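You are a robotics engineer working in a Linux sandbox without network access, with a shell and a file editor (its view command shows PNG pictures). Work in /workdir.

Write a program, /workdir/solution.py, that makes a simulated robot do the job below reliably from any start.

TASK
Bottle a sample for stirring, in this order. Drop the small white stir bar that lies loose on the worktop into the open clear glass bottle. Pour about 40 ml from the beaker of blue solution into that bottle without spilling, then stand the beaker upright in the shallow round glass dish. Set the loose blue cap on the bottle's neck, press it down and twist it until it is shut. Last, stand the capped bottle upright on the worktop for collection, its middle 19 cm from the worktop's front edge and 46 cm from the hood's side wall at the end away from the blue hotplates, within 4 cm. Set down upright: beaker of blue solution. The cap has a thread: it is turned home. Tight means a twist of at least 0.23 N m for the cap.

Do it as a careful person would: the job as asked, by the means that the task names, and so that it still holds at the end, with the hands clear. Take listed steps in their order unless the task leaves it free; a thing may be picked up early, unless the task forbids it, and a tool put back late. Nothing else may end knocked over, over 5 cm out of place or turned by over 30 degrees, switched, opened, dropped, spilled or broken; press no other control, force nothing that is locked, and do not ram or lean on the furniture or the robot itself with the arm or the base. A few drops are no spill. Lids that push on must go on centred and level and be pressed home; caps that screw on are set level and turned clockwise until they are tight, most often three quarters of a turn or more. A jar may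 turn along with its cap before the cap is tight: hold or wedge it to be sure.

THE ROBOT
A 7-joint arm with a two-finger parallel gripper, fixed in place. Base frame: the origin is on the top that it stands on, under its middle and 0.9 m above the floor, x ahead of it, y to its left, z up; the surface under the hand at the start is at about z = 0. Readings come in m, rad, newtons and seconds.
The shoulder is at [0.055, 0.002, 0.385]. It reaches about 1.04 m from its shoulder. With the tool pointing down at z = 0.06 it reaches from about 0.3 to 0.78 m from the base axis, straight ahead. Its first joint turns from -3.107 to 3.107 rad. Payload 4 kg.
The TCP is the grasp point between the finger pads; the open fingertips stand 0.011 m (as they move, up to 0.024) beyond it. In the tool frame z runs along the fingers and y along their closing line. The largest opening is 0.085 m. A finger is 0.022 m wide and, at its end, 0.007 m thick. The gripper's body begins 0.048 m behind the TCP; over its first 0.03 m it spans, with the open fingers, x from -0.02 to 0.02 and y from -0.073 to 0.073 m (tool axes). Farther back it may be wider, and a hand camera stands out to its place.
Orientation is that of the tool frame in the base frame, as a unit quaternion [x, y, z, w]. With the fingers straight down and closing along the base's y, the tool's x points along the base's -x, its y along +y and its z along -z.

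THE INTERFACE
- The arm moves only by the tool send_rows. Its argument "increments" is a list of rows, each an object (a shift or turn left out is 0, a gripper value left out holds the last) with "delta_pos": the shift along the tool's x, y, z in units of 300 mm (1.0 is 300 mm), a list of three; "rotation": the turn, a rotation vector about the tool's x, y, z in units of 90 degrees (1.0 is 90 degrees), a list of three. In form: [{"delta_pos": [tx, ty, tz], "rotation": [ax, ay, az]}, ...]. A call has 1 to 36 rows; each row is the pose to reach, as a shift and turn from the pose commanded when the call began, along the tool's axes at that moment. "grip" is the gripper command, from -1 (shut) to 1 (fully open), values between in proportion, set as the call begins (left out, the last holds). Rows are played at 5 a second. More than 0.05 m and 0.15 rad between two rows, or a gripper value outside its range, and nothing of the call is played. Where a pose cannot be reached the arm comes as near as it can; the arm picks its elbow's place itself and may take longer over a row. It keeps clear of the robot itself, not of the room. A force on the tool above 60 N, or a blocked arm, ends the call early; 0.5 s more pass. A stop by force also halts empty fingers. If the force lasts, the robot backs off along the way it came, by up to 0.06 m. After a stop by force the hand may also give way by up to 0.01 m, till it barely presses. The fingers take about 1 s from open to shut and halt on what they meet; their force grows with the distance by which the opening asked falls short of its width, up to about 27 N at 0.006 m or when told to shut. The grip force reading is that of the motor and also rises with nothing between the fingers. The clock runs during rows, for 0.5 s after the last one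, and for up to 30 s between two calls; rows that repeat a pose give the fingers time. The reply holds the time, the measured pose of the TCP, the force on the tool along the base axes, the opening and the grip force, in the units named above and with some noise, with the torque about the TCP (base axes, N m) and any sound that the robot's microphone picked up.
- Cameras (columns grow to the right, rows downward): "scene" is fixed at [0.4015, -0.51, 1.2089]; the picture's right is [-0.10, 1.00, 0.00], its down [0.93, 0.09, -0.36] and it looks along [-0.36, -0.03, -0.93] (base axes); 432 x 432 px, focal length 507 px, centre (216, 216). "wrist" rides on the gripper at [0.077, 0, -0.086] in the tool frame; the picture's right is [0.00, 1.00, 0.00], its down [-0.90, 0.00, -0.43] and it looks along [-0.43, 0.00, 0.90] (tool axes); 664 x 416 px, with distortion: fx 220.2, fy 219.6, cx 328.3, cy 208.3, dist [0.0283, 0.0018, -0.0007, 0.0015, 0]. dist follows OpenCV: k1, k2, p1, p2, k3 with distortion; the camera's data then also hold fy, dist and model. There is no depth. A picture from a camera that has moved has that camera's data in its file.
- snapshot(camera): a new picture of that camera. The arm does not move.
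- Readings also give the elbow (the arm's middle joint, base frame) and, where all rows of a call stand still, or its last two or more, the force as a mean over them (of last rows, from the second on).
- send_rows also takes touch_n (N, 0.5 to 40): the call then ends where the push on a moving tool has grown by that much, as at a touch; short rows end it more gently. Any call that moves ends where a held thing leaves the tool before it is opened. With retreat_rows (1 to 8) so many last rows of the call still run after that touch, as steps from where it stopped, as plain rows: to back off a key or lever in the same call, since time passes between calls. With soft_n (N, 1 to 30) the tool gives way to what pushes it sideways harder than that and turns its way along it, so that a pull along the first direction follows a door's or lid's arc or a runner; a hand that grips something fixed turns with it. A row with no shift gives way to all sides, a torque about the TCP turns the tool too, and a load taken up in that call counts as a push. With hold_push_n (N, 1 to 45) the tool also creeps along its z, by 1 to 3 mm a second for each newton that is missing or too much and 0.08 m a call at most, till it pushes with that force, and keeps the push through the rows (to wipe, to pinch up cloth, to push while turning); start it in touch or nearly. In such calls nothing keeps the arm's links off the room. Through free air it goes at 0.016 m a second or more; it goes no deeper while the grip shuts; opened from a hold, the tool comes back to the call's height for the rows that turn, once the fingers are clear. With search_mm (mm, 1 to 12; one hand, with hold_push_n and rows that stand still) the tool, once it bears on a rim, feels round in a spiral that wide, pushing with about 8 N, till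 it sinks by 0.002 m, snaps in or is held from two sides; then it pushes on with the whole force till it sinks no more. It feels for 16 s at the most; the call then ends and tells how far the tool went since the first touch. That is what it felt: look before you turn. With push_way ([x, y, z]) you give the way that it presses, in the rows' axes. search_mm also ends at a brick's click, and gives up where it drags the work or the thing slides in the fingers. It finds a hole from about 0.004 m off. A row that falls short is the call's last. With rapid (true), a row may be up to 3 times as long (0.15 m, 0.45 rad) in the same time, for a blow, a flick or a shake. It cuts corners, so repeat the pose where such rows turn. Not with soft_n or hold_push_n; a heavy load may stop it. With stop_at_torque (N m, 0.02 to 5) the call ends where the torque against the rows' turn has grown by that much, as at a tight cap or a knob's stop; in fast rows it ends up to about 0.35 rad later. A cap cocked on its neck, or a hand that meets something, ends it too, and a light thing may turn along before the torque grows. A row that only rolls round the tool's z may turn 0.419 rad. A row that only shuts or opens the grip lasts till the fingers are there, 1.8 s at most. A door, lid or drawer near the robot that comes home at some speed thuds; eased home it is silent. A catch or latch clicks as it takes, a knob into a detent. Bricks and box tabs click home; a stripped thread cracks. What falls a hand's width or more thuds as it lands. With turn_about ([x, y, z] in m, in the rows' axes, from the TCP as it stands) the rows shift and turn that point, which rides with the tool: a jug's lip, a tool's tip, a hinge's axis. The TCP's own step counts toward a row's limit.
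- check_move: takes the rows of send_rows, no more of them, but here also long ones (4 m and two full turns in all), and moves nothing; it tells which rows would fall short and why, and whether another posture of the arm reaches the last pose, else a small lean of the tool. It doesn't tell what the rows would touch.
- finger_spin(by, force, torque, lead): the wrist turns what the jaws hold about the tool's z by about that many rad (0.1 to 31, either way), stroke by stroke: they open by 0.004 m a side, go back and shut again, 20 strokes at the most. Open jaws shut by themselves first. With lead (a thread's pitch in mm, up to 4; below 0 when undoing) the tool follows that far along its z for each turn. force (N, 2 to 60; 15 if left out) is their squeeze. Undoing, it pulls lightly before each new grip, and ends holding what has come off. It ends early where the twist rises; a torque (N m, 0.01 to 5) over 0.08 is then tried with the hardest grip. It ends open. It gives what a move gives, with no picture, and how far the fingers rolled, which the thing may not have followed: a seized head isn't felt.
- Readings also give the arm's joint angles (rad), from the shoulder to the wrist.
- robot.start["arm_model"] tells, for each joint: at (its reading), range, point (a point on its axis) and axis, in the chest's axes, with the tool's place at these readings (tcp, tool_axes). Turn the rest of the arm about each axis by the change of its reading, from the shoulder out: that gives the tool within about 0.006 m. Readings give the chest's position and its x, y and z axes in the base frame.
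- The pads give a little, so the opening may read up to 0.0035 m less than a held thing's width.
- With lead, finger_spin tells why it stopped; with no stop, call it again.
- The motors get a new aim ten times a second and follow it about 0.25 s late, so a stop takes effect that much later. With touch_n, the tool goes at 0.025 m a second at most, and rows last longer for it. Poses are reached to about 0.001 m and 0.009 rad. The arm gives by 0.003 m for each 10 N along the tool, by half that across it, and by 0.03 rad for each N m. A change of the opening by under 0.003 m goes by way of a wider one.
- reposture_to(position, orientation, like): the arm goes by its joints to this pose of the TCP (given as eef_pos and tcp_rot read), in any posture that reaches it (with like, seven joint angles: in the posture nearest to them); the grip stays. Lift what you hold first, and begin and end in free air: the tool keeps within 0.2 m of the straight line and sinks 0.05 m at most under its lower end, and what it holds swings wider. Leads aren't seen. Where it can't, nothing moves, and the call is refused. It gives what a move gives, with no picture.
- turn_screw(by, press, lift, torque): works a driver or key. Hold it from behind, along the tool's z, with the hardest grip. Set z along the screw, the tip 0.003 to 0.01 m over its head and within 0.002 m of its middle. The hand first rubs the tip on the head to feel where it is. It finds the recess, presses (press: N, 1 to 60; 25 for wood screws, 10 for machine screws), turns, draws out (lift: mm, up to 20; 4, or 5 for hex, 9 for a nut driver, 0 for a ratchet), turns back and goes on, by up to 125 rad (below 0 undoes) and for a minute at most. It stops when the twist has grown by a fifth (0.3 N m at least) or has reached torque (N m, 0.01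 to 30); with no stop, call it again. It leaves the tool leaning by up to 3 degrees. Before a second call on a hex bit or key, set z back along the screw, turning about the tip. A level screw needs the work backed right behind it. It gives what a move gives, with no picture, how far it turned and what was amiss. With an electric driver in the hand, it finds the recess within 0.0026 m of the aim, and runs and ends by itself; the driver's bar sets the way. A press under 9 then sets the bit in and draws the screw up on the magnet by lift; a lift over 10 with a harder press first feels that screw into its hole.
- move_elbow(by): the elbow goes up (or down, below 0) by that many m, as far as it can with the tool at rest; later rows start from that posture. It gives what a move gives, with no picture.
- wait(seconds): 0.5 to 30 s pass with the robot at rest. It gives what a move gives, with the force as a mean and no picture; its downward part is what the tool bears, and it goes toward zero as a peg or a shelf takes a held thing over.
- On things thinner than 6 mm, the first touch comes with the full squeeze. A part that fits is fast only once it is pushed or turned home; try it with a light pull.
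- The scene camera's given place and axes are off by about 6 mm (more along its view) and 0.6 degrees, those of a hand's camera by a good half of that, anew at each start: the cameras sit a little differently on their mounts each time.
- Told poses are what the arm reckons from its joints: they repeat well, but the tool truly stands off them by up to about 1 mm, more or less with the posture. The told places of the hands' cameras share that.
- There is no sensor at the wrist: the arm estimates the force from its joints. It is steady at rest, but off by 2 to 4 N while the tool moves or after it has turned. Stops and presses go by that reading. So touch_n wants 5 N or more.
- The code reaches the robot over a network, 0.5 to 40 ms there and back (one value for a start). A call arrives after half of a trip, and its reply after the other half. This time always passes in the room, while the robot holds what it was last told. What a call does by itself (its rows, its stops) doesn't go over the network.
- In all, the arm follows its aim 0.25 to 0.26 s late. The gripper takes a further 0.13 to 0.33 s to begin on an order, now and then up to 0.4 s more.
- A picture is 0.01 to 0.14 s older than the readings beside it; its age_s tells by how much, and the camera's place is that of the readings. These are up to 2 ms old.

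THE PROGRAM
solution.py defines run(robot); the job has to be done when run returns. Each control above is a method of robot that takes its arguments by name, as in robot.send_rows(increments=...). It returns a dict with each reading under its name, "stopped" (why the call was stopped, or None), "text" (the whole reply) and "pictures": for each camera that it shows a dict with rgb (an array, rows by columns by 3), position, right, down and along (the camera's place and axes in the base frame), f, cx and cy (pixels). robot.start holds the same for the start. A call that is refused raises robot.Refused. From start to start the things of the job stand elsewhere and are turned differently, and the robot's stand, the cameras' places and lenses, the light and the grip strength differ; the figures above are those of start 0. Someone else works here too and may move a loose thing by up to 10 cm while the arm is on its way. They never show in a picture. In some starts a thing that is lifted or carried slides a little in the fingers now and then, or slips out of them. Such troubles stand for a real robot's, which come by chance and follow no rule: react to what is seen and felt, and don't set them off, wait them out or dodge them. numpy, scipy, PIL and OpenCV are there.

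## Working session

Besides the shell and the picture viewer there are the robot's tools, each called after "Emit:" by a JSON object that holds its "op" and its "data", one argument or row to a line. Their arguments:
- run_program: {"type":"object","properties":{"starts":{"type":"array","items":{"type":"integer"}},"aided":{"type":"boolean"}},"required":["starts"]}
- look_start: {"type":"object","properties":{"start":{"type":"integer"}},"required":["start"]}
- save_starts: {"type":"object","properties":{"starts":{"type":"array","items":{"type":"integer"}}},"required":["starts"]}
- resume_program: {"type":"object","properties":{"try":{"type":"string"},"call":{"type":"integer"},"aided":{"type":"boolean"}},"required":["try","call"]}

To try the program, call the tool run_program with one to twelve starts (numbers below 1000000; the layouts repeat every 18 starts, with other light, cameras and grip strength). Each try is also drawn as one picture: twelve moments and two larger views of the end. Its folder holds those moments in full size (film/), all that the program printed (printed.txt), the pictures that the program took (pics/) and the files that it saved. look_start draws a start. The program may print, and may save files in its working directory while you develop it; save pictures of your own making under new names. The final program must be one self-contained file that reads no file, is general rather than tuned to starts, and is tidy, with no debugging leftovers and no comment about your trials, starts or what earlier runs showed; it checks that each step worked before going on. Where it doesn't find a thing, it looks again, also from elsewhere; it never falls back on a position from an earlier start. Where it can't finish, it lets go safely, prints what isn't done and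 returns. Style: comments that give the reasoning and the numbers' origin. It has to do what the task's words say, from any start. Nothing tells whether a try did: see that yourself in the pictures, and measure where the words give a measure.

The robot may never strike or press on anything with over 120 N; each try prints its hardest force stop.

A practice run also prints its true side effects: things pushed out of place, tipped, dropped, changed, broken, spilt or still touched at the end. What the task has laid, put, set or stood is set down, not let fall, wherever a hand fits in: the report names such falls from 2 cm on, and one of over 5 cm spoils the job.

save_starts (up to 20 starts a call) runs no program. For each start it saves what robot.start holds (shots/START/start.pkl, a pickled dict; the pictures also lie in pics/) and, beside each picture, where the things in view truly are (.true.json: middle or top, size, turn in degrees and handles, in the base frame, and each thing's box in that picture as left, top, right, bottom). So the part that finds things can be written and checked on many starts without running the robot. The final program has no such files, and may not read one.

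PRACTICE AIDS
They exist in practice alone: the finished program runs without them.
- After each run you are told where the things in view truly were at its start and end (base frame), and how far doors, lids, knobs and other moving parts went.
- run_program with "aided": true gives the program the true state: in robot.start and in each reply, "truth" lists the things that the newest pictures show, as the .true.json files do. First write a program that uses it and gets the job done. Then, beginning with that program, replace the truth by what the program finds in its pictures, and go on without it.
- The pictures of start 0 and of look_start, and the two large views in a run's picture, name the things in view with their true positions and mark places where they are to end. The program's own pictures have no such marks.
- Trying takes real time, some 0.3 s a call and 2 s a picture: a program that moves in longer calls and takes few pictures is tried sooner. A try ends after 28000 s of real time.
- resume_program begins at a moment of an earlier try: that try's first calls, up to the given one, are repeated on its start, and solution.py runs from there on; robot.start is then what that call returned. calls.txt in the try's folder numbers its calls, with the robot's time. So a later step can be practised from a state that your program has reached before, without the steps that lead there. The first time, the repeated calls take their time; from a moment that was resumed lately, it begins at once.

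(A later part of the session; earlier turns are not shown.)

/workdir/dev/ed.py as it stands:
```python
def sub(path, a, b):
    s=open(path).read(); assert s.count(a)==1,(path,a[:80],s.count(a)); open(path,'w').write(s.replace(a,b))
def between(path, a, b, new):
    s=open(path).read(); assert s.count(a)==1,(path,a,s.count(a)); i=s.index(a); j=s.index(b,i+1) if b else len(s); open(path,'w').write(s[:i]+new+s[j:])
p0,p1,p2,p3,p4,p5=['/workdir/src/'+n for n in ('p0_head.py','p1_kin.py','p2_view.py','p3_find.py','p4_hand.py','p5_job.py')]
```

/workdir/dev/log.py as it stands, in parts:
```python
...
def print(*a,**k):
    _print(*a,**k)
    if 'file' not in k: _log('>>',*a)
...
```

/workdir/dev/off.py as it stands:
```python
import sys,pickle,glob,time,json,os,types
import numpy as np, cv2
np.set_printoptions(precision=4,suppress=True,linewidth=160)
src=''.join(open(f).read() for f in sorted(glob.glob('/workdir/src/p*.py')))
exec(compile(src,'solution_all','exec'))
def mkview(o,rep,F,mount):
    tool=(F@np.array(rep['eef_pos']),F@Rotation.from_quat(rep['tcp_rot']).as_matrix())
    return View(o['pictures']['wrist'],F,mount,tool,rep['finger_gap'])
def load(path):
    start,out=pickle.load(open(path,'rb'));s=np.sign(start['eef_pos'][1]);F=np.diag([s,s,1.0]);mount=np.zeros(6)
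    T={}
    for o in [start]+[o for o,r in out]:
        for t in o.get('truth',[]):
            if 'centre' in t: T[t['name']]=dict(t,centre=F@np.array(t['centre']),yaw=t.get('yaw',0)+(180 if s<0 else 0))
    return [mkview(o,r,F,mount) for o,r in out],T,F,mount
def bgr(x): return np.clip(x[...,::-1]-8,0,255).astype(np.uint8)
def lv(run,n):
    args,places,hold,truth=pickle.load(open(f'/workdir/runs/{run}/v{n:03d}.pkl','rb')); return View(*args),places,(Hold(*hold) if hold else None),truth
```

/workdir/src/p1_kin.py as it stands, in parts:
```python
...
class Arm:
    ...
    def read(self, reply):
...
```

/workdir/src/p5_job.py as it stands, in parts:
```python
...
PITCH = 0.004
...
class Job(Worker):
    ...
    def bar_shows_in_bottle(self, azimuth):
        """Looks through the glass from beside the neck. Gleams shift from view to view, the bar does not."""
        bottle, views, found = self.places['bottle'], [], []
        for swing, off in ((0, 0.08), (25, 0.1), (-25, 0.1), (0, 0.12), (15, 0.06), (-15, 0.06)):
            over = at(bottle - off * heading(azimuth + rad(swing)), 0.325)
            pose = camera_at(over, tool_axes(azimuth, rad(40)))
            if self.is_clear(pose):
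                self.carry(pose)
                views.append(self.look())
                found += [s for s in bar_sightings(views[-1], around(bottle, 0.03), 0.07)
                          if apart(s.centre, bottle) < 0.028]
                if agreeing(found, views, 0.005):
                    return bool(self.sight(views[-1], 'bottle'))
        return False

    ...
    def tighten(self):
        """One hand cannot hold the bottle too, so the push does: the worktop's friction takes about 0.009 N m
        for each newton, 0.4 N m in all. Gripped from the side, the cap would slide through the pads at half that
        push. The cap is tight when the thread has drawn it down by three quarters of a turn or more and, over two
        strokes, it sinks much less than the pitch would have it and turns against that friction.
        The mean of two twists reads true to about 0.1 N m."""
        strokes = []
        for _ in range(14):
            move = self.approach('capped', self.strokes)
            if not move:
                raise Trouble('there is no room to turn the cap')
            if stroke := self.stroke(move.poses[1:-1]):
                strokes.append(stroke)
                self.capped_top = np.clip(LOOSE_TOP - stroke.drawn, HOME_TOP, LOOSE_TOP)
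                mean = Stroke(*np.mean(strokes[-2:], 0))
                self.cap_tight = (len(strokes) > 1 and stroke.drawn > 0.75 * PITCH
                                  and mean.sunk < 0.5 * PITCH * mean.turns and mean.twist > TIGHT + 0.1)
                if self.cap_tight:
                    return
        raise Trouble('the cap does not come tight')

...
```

View /workdir/view/a.png

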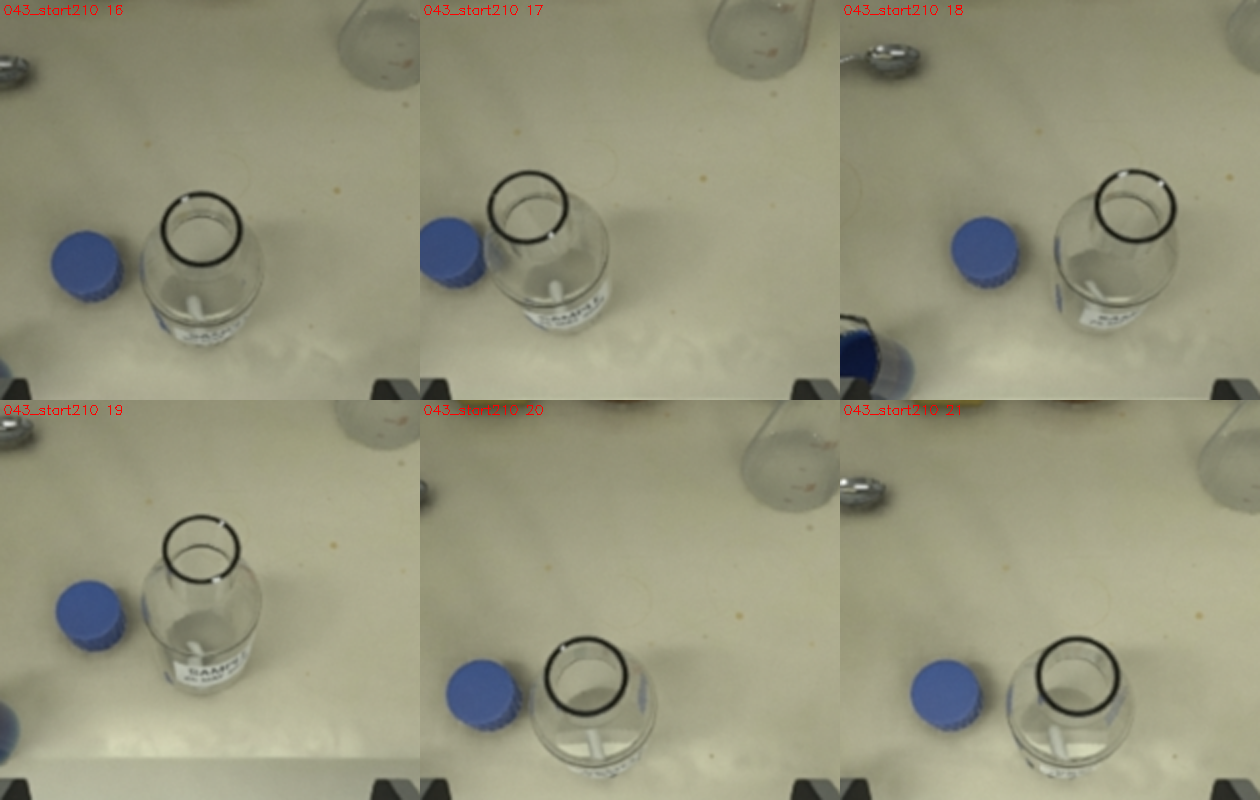

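```bash
cd /workdir && cat > dev/tmoved.py <<'E'
import pickle,glob,sys,numpy as np
for run in sorted(sum((glob.glob(f'/workdir/runs/{p}*') for p in sys.argv[1:]),[])):
    last={}; out=[]
    for f in sorted(glob.glob(run+'/v*.pkl')):
        args,places,hold,T=pickle.load(open(f,'rb'))
        if hold: last.pop(hold[0],None)
        for k,p in places.items():
            if k in last and np.hypot(*(p-last[k])[:2])>0.012: out.append('%s %s %s'%(f[-7:-4],k,np.round(1000*(p-last[k])[:2])))
            last[k]=p
    print(run.split('/')[-1],out)
E
python3 dev/tmoved.py 043; grep -B8 -A10 "CALL seek \['cap'\]" runs/043_start201/log.txt | sed 's/ q \[.*//' | cut -c1-150
```

```text
043_start200 ['051 capped [ 3. 87.]']
043_start201 ['023 beaker [  9. 166.]', '063 capped [ 9. 89.]']
043_start202 ['053 capped [  2. 112.]']
043_start203 ['047 capped [ 19. 111.]']
043_start204 ['045 capped [-15. 100.]']
043_start205 ['023 beaker [ -70. -122.]', '055 capped [-18.  78.]']
043_start206 ['048 capped [-12.  87.]']
043_start208 ['049 capped [ 37. 114.]']
043_start209 ['043 capped [ 15. 100.]']
043_start210 ['064 capped [34. 59.]']
043_start211 ['021 beaker [ 78. 198.]', '056 capped [-6. 75.]']
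CALL approach ['bar']
CALL plan []
END plan cost 0.0000 1.0s
  64.1 [0.1272, 0.3454, 0.2146] az-163 l0 gap 0.0851 ff 0.1 F [1.1, 0.6, -0.5] Tz -0.06
  65.1 [0.1286, 0.345, 0.2154] az-163 l-0 gap 0.0851 ff 0.1 F [1.7, -0.2, -0.8] Tz -0.07
  66.6 [0.1286, 0.3449, 0.2153] az-163 l-0 gap 0.03 ff 0.0 F [2.5, -0.8, 0.7] Tz -0.09
CALL undisturbed ['bar']
LOOK 13
CALL seek ['cap']
  67.9 [0.1286, 0.3449, 0.2153] az-163 l-0 gap 0.03 ff 0.0 F [2.4, -0.7, 0.7] Tz -0.06
  71.7 [0.02, 0.6218, 0.2359] az-163 l-0 gap 0.03 ff 0.1 F [3.0, 0.0, 0.3] Tz -0.02
LOOK 14
  73.3 [0.0199, 0.6918, 0.2365] az-163 l-0 gap 0.03 ff 0.0 F [1.4, -1.2, 0.6] Tz -0.05
LOOK 15
  75.2 [0.0898, 0.6213, 0.2372] az-163 l-0 gap 0.03 ff 0.0 F [1.4, 0.5, 2.4] Tz -0.06
LOOK 16
END seek  0.3s
  79.3 [0.1285, 0.3449, 0.2155] az-163 l-0 gap 0.03 ff 0.1 F [2.9, -0.2, 0.5] Tz 0.0
END undisturbed True 0.9s
```

```bash
cd /workdir && for r in runs/043_*; do echo -n "${r#runs/043_}: "; grep -m1 FOUND $r/log.txt | cut -c7-200; done; cat runs/043_start200/calls.txt | head -8
```

```text
start200: {'beaker': [0.0003, 0.6725], 'dish': [0.0586, 0.8047], 'bottle': [0.0067, 0.4803], 'cap': [0.0092, 0.5691], 'bar': [0.0295, 0.2518]} {'beaker': 76, 'bar': 60} mount [2.6, -2.8, -4.0, 5.1, -2.8, 
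start201: {'beaker': [-0.0783, 0.4949], 'dish': [0.0077, 0.8687], 'bottle': [0.021, 0.5027], 'cap': [0.0097, 0.6194], 'bar': [0.1355, 0.3475]} {'beaker': 288, 'bar': 17} mount [2.7, 0.1, -2.2, -7.4, -2.6,
start202: {'beaker': [0.0555, 0.8137], 'dish': [-0.0598, 0.7962], 'bottle': [0.0227, 0.4834], 'cap': [0.0103, 0.6203], 'bar': [-0.0102, 0.3554]} {'beaker': 100, 'bar': 26} mount [-0.7, 1.3, -2.2, 1.2, 2.1
start203: {'beaker': [0.0974, 0.7993], 'dish': [-0.0288, 0.7952], 'bottle': [-0.0083, 0.4895], 'cap': [0.0103, 0.6189], 'bar': [-0.0395, 0.2847]} {'beaker': 88, 'bar': -37} mount [-1.7, 3.4, -6.9, 6.1, -8
start204: {'beaker': [0.0584, 0.7188], 'dish': [-0.0397, 0.7714], 'bottle': [0.0318, 0.4957], 'cap': [0.0104, 0.6196], 'bar': [-0.0372, 0.4075]} {'beaker': 108, 'bar': 81} mount [1.7, -0.9, 2.9, -5.0, -0.
start205: {'beaker': [0.0016, 0.7824], 'dish': [-0.0463, 0.8993], 'bottle': [0.0326, 0.5624], 'cap': [0.0104, 0.6707], 'bar': [-0.1018, 0.5592]} {'beaker': 320, 'bar': -76} mount [1.8, 1.0, -1.5, -0.3, -1
start206: {'beaker': [-0.0459, 0.7152], 'dish': [0.0569, 0.8257], 'bottle': [0.0312, 0.5095], 'cap': [0.0095, 0.6193], 'bar': [-0.0009, 0.2879]} {'beaker': 256, 'bar': -51} mount [1.0, 1.1, -2.6, -5.9, 3.
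start208: {'beaker': [0.1293, 0.6139], 'dish': [0.0776, 0.8084], 'bottle': [-0.0132, 0.4947], 'cap': [0.0092, 0.6197], 'bar': [-0.0265, 0.3263]} {'beaker': 156, 'bar': -72} mount [0.8, -1.9, -7.8, 3.6, -3
start209: {'beaker': [-0.0767, 0.7064], 'dish': [0.0371, 0.8677], 'bottle': [0.0076, 0.5115], 'cap': [0.0103, 0.6193], 'bar': [-0.0803, 0.4253]} {'beaker': 188, 'bar': 13} mount [-3.1, 1.9, 1.2, 1.6, 2.0,
start210: {'beaker': [-0.0774, 0.6962], 'dish': [-0.0733, 0.8169], 'bottle': [-0.013, 0.5382], 'cap': [0.0096, 0.62], 'bar': [-0.0922, 0.365]} {'beaker': 328, 'bar': 4} mount [-1.1, -0.3, 7.1, -5.3, -0.1,
start211: {'beaker': [0.0467, 0.4162], 'dish': [0.0183, 0.8591], 'bottle': [0.0216, 0.5155], 'cap': [0.0103, 0.6205], 'bar': [0.1106, 0.3122]} {'beaker': 224, 'bar': 54} mount [2.9, 0.1, 6.0, -1.7, -6.9, 
1 9.3 s reposture_to
2 10.2 s send_rows
3 10.2 s snapshot
4 14.9 s reposture_to
5 15.8 s send_rows
6 15.8 s snapshot
7 18.2 s reposture_to
8 19.1 s send_rows
```

```bash
cd /workdir && cat > /tmp/e.py <<'E'
exec(open('/workdir/dev/ed.py').read())
sub(p5,'''The cap is tight when the thread has drawn it down by three quarters of a turn or more and, over two
        strokes, it sinks much less than the pitch would have it and turns against that friction.
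        The mean of two twists reads true to about 0.1 N m."""''','''The cap is tight when the thread has drawn it down (by three quarters of a turn, less the 1 mm that
        a height may read off) and, over two strokes, it sinks much less than the pitch would have it and turns
        against that friction. The mean of two twists reads true to about 0.1 N m."""''')
sub(p5,"stroke.drawn > 0.75 * PITCH\n","stroke.drawn > 0.75 * PITCH - 0.001\n")
sub(p5,'''        """Looks through the glass from beside the neck. Gleams shift from view to view, the bar does not."""''','''        """Looks through the glass from beside the neck, and from other sides if the label is in the way.
        Gleams shift from view to view, the bar does not."""''')
sub(p5,"((0, 0.08), (25, 0.1), (-25, 0.1), (0, 0.12), (15, 0.06), (-15, 0.06))","((0, 0.08), (25, 0.1), (70, 0.09), (110, 0.08), (-25, 0.1), (-70, 0.09), (-110, 0.08))")
E
python3 /tmp/e.py; cat dev/tstart.py dev/tstart2.py; ls shots | wc -l
```

```text
exec(open('/workdir/dev/off.py').read())
class R: pass
N=0
for n in sorted(map(int,os.listdir('/workdir/shots'))):
    if not os.path.exists(f'/workdir/shots/{n}/start.pkl'): continue
    r=R(); r.start=pickle.load(open(f'/workdir/shots/{n}/start.pkl','rb')); N+=1
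    j=Job(r); a=j.arm
    p,rr,joints,_=a.kin.forward(a.q[None])
    pose=camera_at(SURVEY[0][0],tool_axes(rad(SURVEY[0][1]),rad(SURVEY[0][2])))
    m,stops=a.route(pose)
    if m<0.018 or j.room.links(joints).min()<-0.015 or len(stops)!=1:
        print(n,n%18,int(j.frame[0,0]),np.round(a.pose[0],3),'az%.0f l%.0f'%(np.degrees(azimuth_of(a.pose[1][:,0])),np.degrees(np.arcsin(a.pose[1][2,0]))),np.round(a.q,2),'elbow',np.round(joints[0,3],3),'links %.3f hand %.3f route %.3f %d'%(j.room.links(joints).min(),j.room.hand([a.pose],a.gap),m,len(stops)))
print(N)
exec(open('/workdir/dev/off.py').read())
class R: pass
pose=camera_at(SURVEY[0][0],tool_axes(rad(SURVEY[0][1]),rad(SURVEY[0][2])))
for n,q1s in ((28,np.arange(0.2,2.6,0.2)),(29,-np.arange(0.2,2.9,0.2))):
  for q1 in list(q1s)+[0.642]*(n==28):
    r=R(); r.start=pickle.load(open(f'/workdir/shots/{n}/start.pkl','rb'))
    j=Job(r); a=j.arm; a.q=np.array([q1,-0.579,-0.026,1.785,0.003,1.426,2.15]); p,rr,joints,_=a.kin.forward(a.q[None]); a.pose=a.aim=(p[0],rr[0])
    t=time.time(); m,stops=a.route(pose)
    print(n,'%.1f'%q1,np.round(p[0],2),"links %.3f hand %.3f route %.3f %d %.1fs"%(j.room.links(joints)[0],j.room.hand([a.pose],a.gap),m,len(stops),time.time()-t),[np.round(s[1],2).tolist() for s in stops][:1])
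106
```

Emit:
{"op": "save_starts", "data": {
  "starts": [300,301,302,303,304,305,306,307,308,309,310,311,312,313,314,315,316,317,318,319]
}}

```text
shots/300: start.pkl, pics/000_scene.true.json, pics/000_wrist.true.json
shots/301: start.pkl, pics/000_scene.true.json, pics/000_wrist.true.json
shots/302: start.pkl, pics/000_scene.true.json, pics/000_wrist.true.json
shots/303: start.pkl, pics/000_scene.true.json, pics/000_wrist.true.json
shots/304: start.pkl, pics/000_scene.true.json, pics/000_wrist.true.json
shots/305: start.pkl, pics/000_scene.true.json, pics/000_wrist.true.json
shots/306: start.pkl, pics/000_scene.true.json, pics/000_wrist.true.json
shots/307: start.pkl, pics/000_scene.true.json, pics/000_wrist.true.json
shots/308: start.pkl, pics/000_scene.true.json, pics/000_wrist.true.json
shots/309: start.pkl, pics/000_scene.true.json, pics/000_wrist.true.json
shots/310: start.pkl, pics/000_scene.true.json, pics/000_wrist.true.json
shots/311: start.pkl, pics/000_scene.true.json, pics/000_wrist.true.json
shots/312: start.pkl, pics/000_scene.true.json, pics/000_wrist.true.json
shots/313: start.pkl, pics/000_scene.true.json, pics/000_wrist.true.json
shots/314: start.pkl, pics/000_scene.true.json, pics/000_wrist.true.json
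shots/315: start.pkl, pics/000_scene.true.json, pics/000_wrist.true.json
shots/316: start.pkl, pics/000_scene.true.json, pics/000_wrist.true.json
shots/317: start.pkl, pics/000_scene.true.json, pics/000_wrist.true.json
shots/318: start.pkl, pics/000_scene.true.json, pics/000_wrist.true.json
shots/319: start.pkl, pics/000_scene.true.json, pics/000_wrist.true.json
```

Emit:
{"op": "save_starts", "data": {
  "starts": [320,321,322,323,324,325,326,327,328,329,330,331,332,333,334,335,336,337,338,339]
}}

```text
start 320: the simulator could not run this start; take another
shots/321: start.pkl, pics/000_scene.true.json, pics/000_wrist.true.json
start 322: the simulator could not run this start; take another
shots/323: start.pkl, pics/000_scene.true.json, pics/000_wrist.true.json
shots/324: start.pkl, pics/000_scene.true.json, pics/000_wrist.true.json
shots/325: start.pkl, pics/000_scene.true.json, pics/000_wrist.true.json
shots/326: start.pkl, pics/000_scene.true.json, pics/000_wrist.true.json
shots/327: start.pkl, pics/000_scene.true.json, pics/000_wrist.true.json
shots/328: start.pkl, pics/000_scene.true.json, pics/000_wrist.true.json
shots/329: start.pkl, pics/000_scene.true.json, pics/000_wrist.true.json
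shots/330: start.pkl, pics/000_scene.true.json, pics/000_wrist.true.json
shots/331: start.pkl, pics/000_scene.true.json, pics/000_wrist.true.json
shots/332: start.pkl, pics/000_scene.true.json, pics/000_wrist.true.json
shots/333: start.pkl, pics/000_scene.true.json, pics/000_wrist.true.json
shots/334: start.pkl, pics/000_scene.true.json, pics/000_wrist.true.json
shots/335: start.pkl, pics/000_scene.true.json, pics/000_wrist.true.json
shots/336: start.pkl, pics/000_scene.true.json, pics/000_wrist.true.json
start 337: the simulator could not run this start; take another
shots/338: start.pkl, pics/000_scene.true.json, pics/000_wrist.true.json
shots/339: start.pkl, pics/000_scene.true.json, pics/000_wrist.true.json
```

Emit:
{"op": "save_starts", "data": {
  "starts": [340,341,342,343,344,345,346,347,348,349,350,351,352,353,354,355,356,357,358,359]
}}

```text
shots/340: start.pkl, pics/000_scene.true.json, pics/000_wrist.true.json
shots/341: start.pkl, pics/000_scene.true.json, pics/000_wrist.true.json
shots/342: start.pkl, pics/000_scene.true.json, pics/000_wrist.true.json
shots/343: start.pkl, pics/000_scene.true.json, pics/000_wrist.true.json
shots/344: start.pkl, pics/000_scene.true.json, pics/000_wrist.true.json
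start 345: the simulator could not run this start; take another
shots/346: start.pkl, pics/000_scene.true.json, pics/000_wrist.true.json
shots/347: start.pkl, pics/000_scene.true.json, pics/000_wrist.true.json
shots/348: start.pkl, pics/000_scene.true.json, pics/000_wrist.true.json
shots/349: start.pkl, pics/000_scene.true.json, pics/000_wrist.true.json
shots/350: start.pkl, pics/000_scene.true.json, pics/000_wrist.true.json
shots/351: start.pkl, pics/000_scene.true.json, pics/000_wrist.true.json
shots/352: start.pkl, pics/000_scene.true.json, pics/000_wrist.true.json
shots/353: start.pkl, pics/000_scene.true.json, pics/000_wrist.true.json
shots/354: start.pkl, pics/000_scene.true.json, pics/000_wrist.true.json
shots/355: start.pkl, pics/000_scene.true.json, pics/000_wrist.true.json
shots/356: start.pkl, pics/000_scene.true.json, pics/000_wrist.true.json
shots/357: start.pkl, pics/000_scene.true.json, pics/000_wrist.true.json
start 358: the simulator could not run this start; take another
shots/359: start.pkl, pics/000_scene.true.json, pics/000_wrist.true.json
```

Emit:
{"op": "save_starts", "data": {
  "starts": [360,361,362,363,364,365,366,367,368,369,370,371,372,373,374,375,376,377,378,379]
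}}

```text
shots/360: start.pkl, pics/000_scene.true.json, pics/000_wrist.true.json
shots/361: start.pkl, pics/000_scene.true.json, pics/000_wrist.true.json
shots/362: start.pkl, pics/000_scene.true.json, pics/000_wrist.true.json
start 363: the simulator could not run this start; take another
shots/364: start.pkl, pics/000_scene.true.json, pics/000_wrist.true.json
shots/365: start.pkl, pics/000_scene.true.json, pics/000_wrist.true.json
start 366: the simulator could not run this start; take another
shots/367: start.pkl, pics/000_scene.true.json, pics/000_wrist.true.json
shots/368: start.pkl, pics/000_scene.true.json, pics/000_wrist.true.json
shots/369: start.pkl, pics/000_scene.true.json, pics/000_wrist.true.json
shots/370: start.pkl, pics/000_scene.true.json, pics/000_wrist.true.json
shots/371: start.pkl, pics/000_scene.true.json, pics/000_wrist.true.json
shots/372: start.pkl, pics/000_scene.true.json, pics/000_wrist.true.json
shots/373: start.pkl, pics/000_scene.true.json, pics/000_wrist.true.json
shots/374: start.pkl, pics/000_scene.true.json, pics/000_wrist.true.json
shots/375: start.pkl, pics/000_scene.true.json, pics/000_wrist.true.json
shots/376: start.pkl, pics/000_scene.true.json, pics/000_wrist.true.json
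shots/377: start.pkl, pics/000_scene.true.json, pics/000_wrist.true.json
shots/378: start.pkl, pics/000_scene.true.json, pics/000_wrist.true.json
shots/379: start.pkl, pics/000_scene.true.json, pics/000_wrist.true.json
```

```bash
cd /workdir && sed -i 's/^for n in sorted(map(int,os.listdir(.\/workdir\/shots.))):/for n in [k for k in sorted(map(int,os.listdir("\/workdir\/shots"))) if k>=int(sys.argv[1])]:/' dev/tstart.py && time python3 dev/tstart.py 300
```

```text
303 15 -1 [0.031 0.375 0.419] az0 l0 [-1.76  0.19  0.07  1.61 -0.01  1.35 -1.31] elbow [-0.04   0.077  0.798] links -0.016 hand 0.060 route 0.021 1
325 1 1 [-0.061  0.371  0.472] az-180 l-0 [ 1.3   0.26 -0.78  1.43  0.18  1.52  1.08] elbow [0.095 0.096 0.793] links -0.021 hand 0.003 route 0.021 1
340 16 -1 [ 0.096 -0.432  0.412] az0 l0 [ 1.64  0.4  -0.42  1.38  0.16  1.4   1.08] elbow [-0.055 -0.161  0.773] links -0.031 hand 0.060 route -0.043 0
342 0 -1 [-0.058  0.467  0.376] az0 l0 [-1.64  0.4  -0.09  1.45  0.04  1.29 -1.6 ] elbow [-0.043  0.164  0.772] links -0.019 hand 0.060 route 0.021 1
352 10 1 [-0.097  0.364  0.443] az180 l0 [ 1.29  0.33 -0.95  1.49  0.27  1.46  0.89] elbow [0.104 0.124 0.784] links -0.027 hand 0.032 route 0.021 1
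73
real	0m12.585s
user	0m11.964s
sys	0m0.652s
```

```bash
cd /workdir && grep -n "0.75 \* PITCH\|(70, 0.09)" src/p5_job.py && cat src/p*.py | awk 'length>120{print NR": "length}' ; cat src/p*.py dev/log.py > solution.py && python3 -c "import ast;ast.parse(open('solution.py').read());print('ok')"; ls runs | tail -3
```

```text
100:        for swing, off in ((0, 0.08), (25, 0.1), (70, 0.09), (110, 0.08), (-25, 0.1), (-70, 0.09), (-110, 0.08)):
402:                self.cap_tight = (len(strokes) > 1 and stroke.drawn > 0.75 * PITCH - 0.001
ok
043_start209
043_start210
043_start211
```

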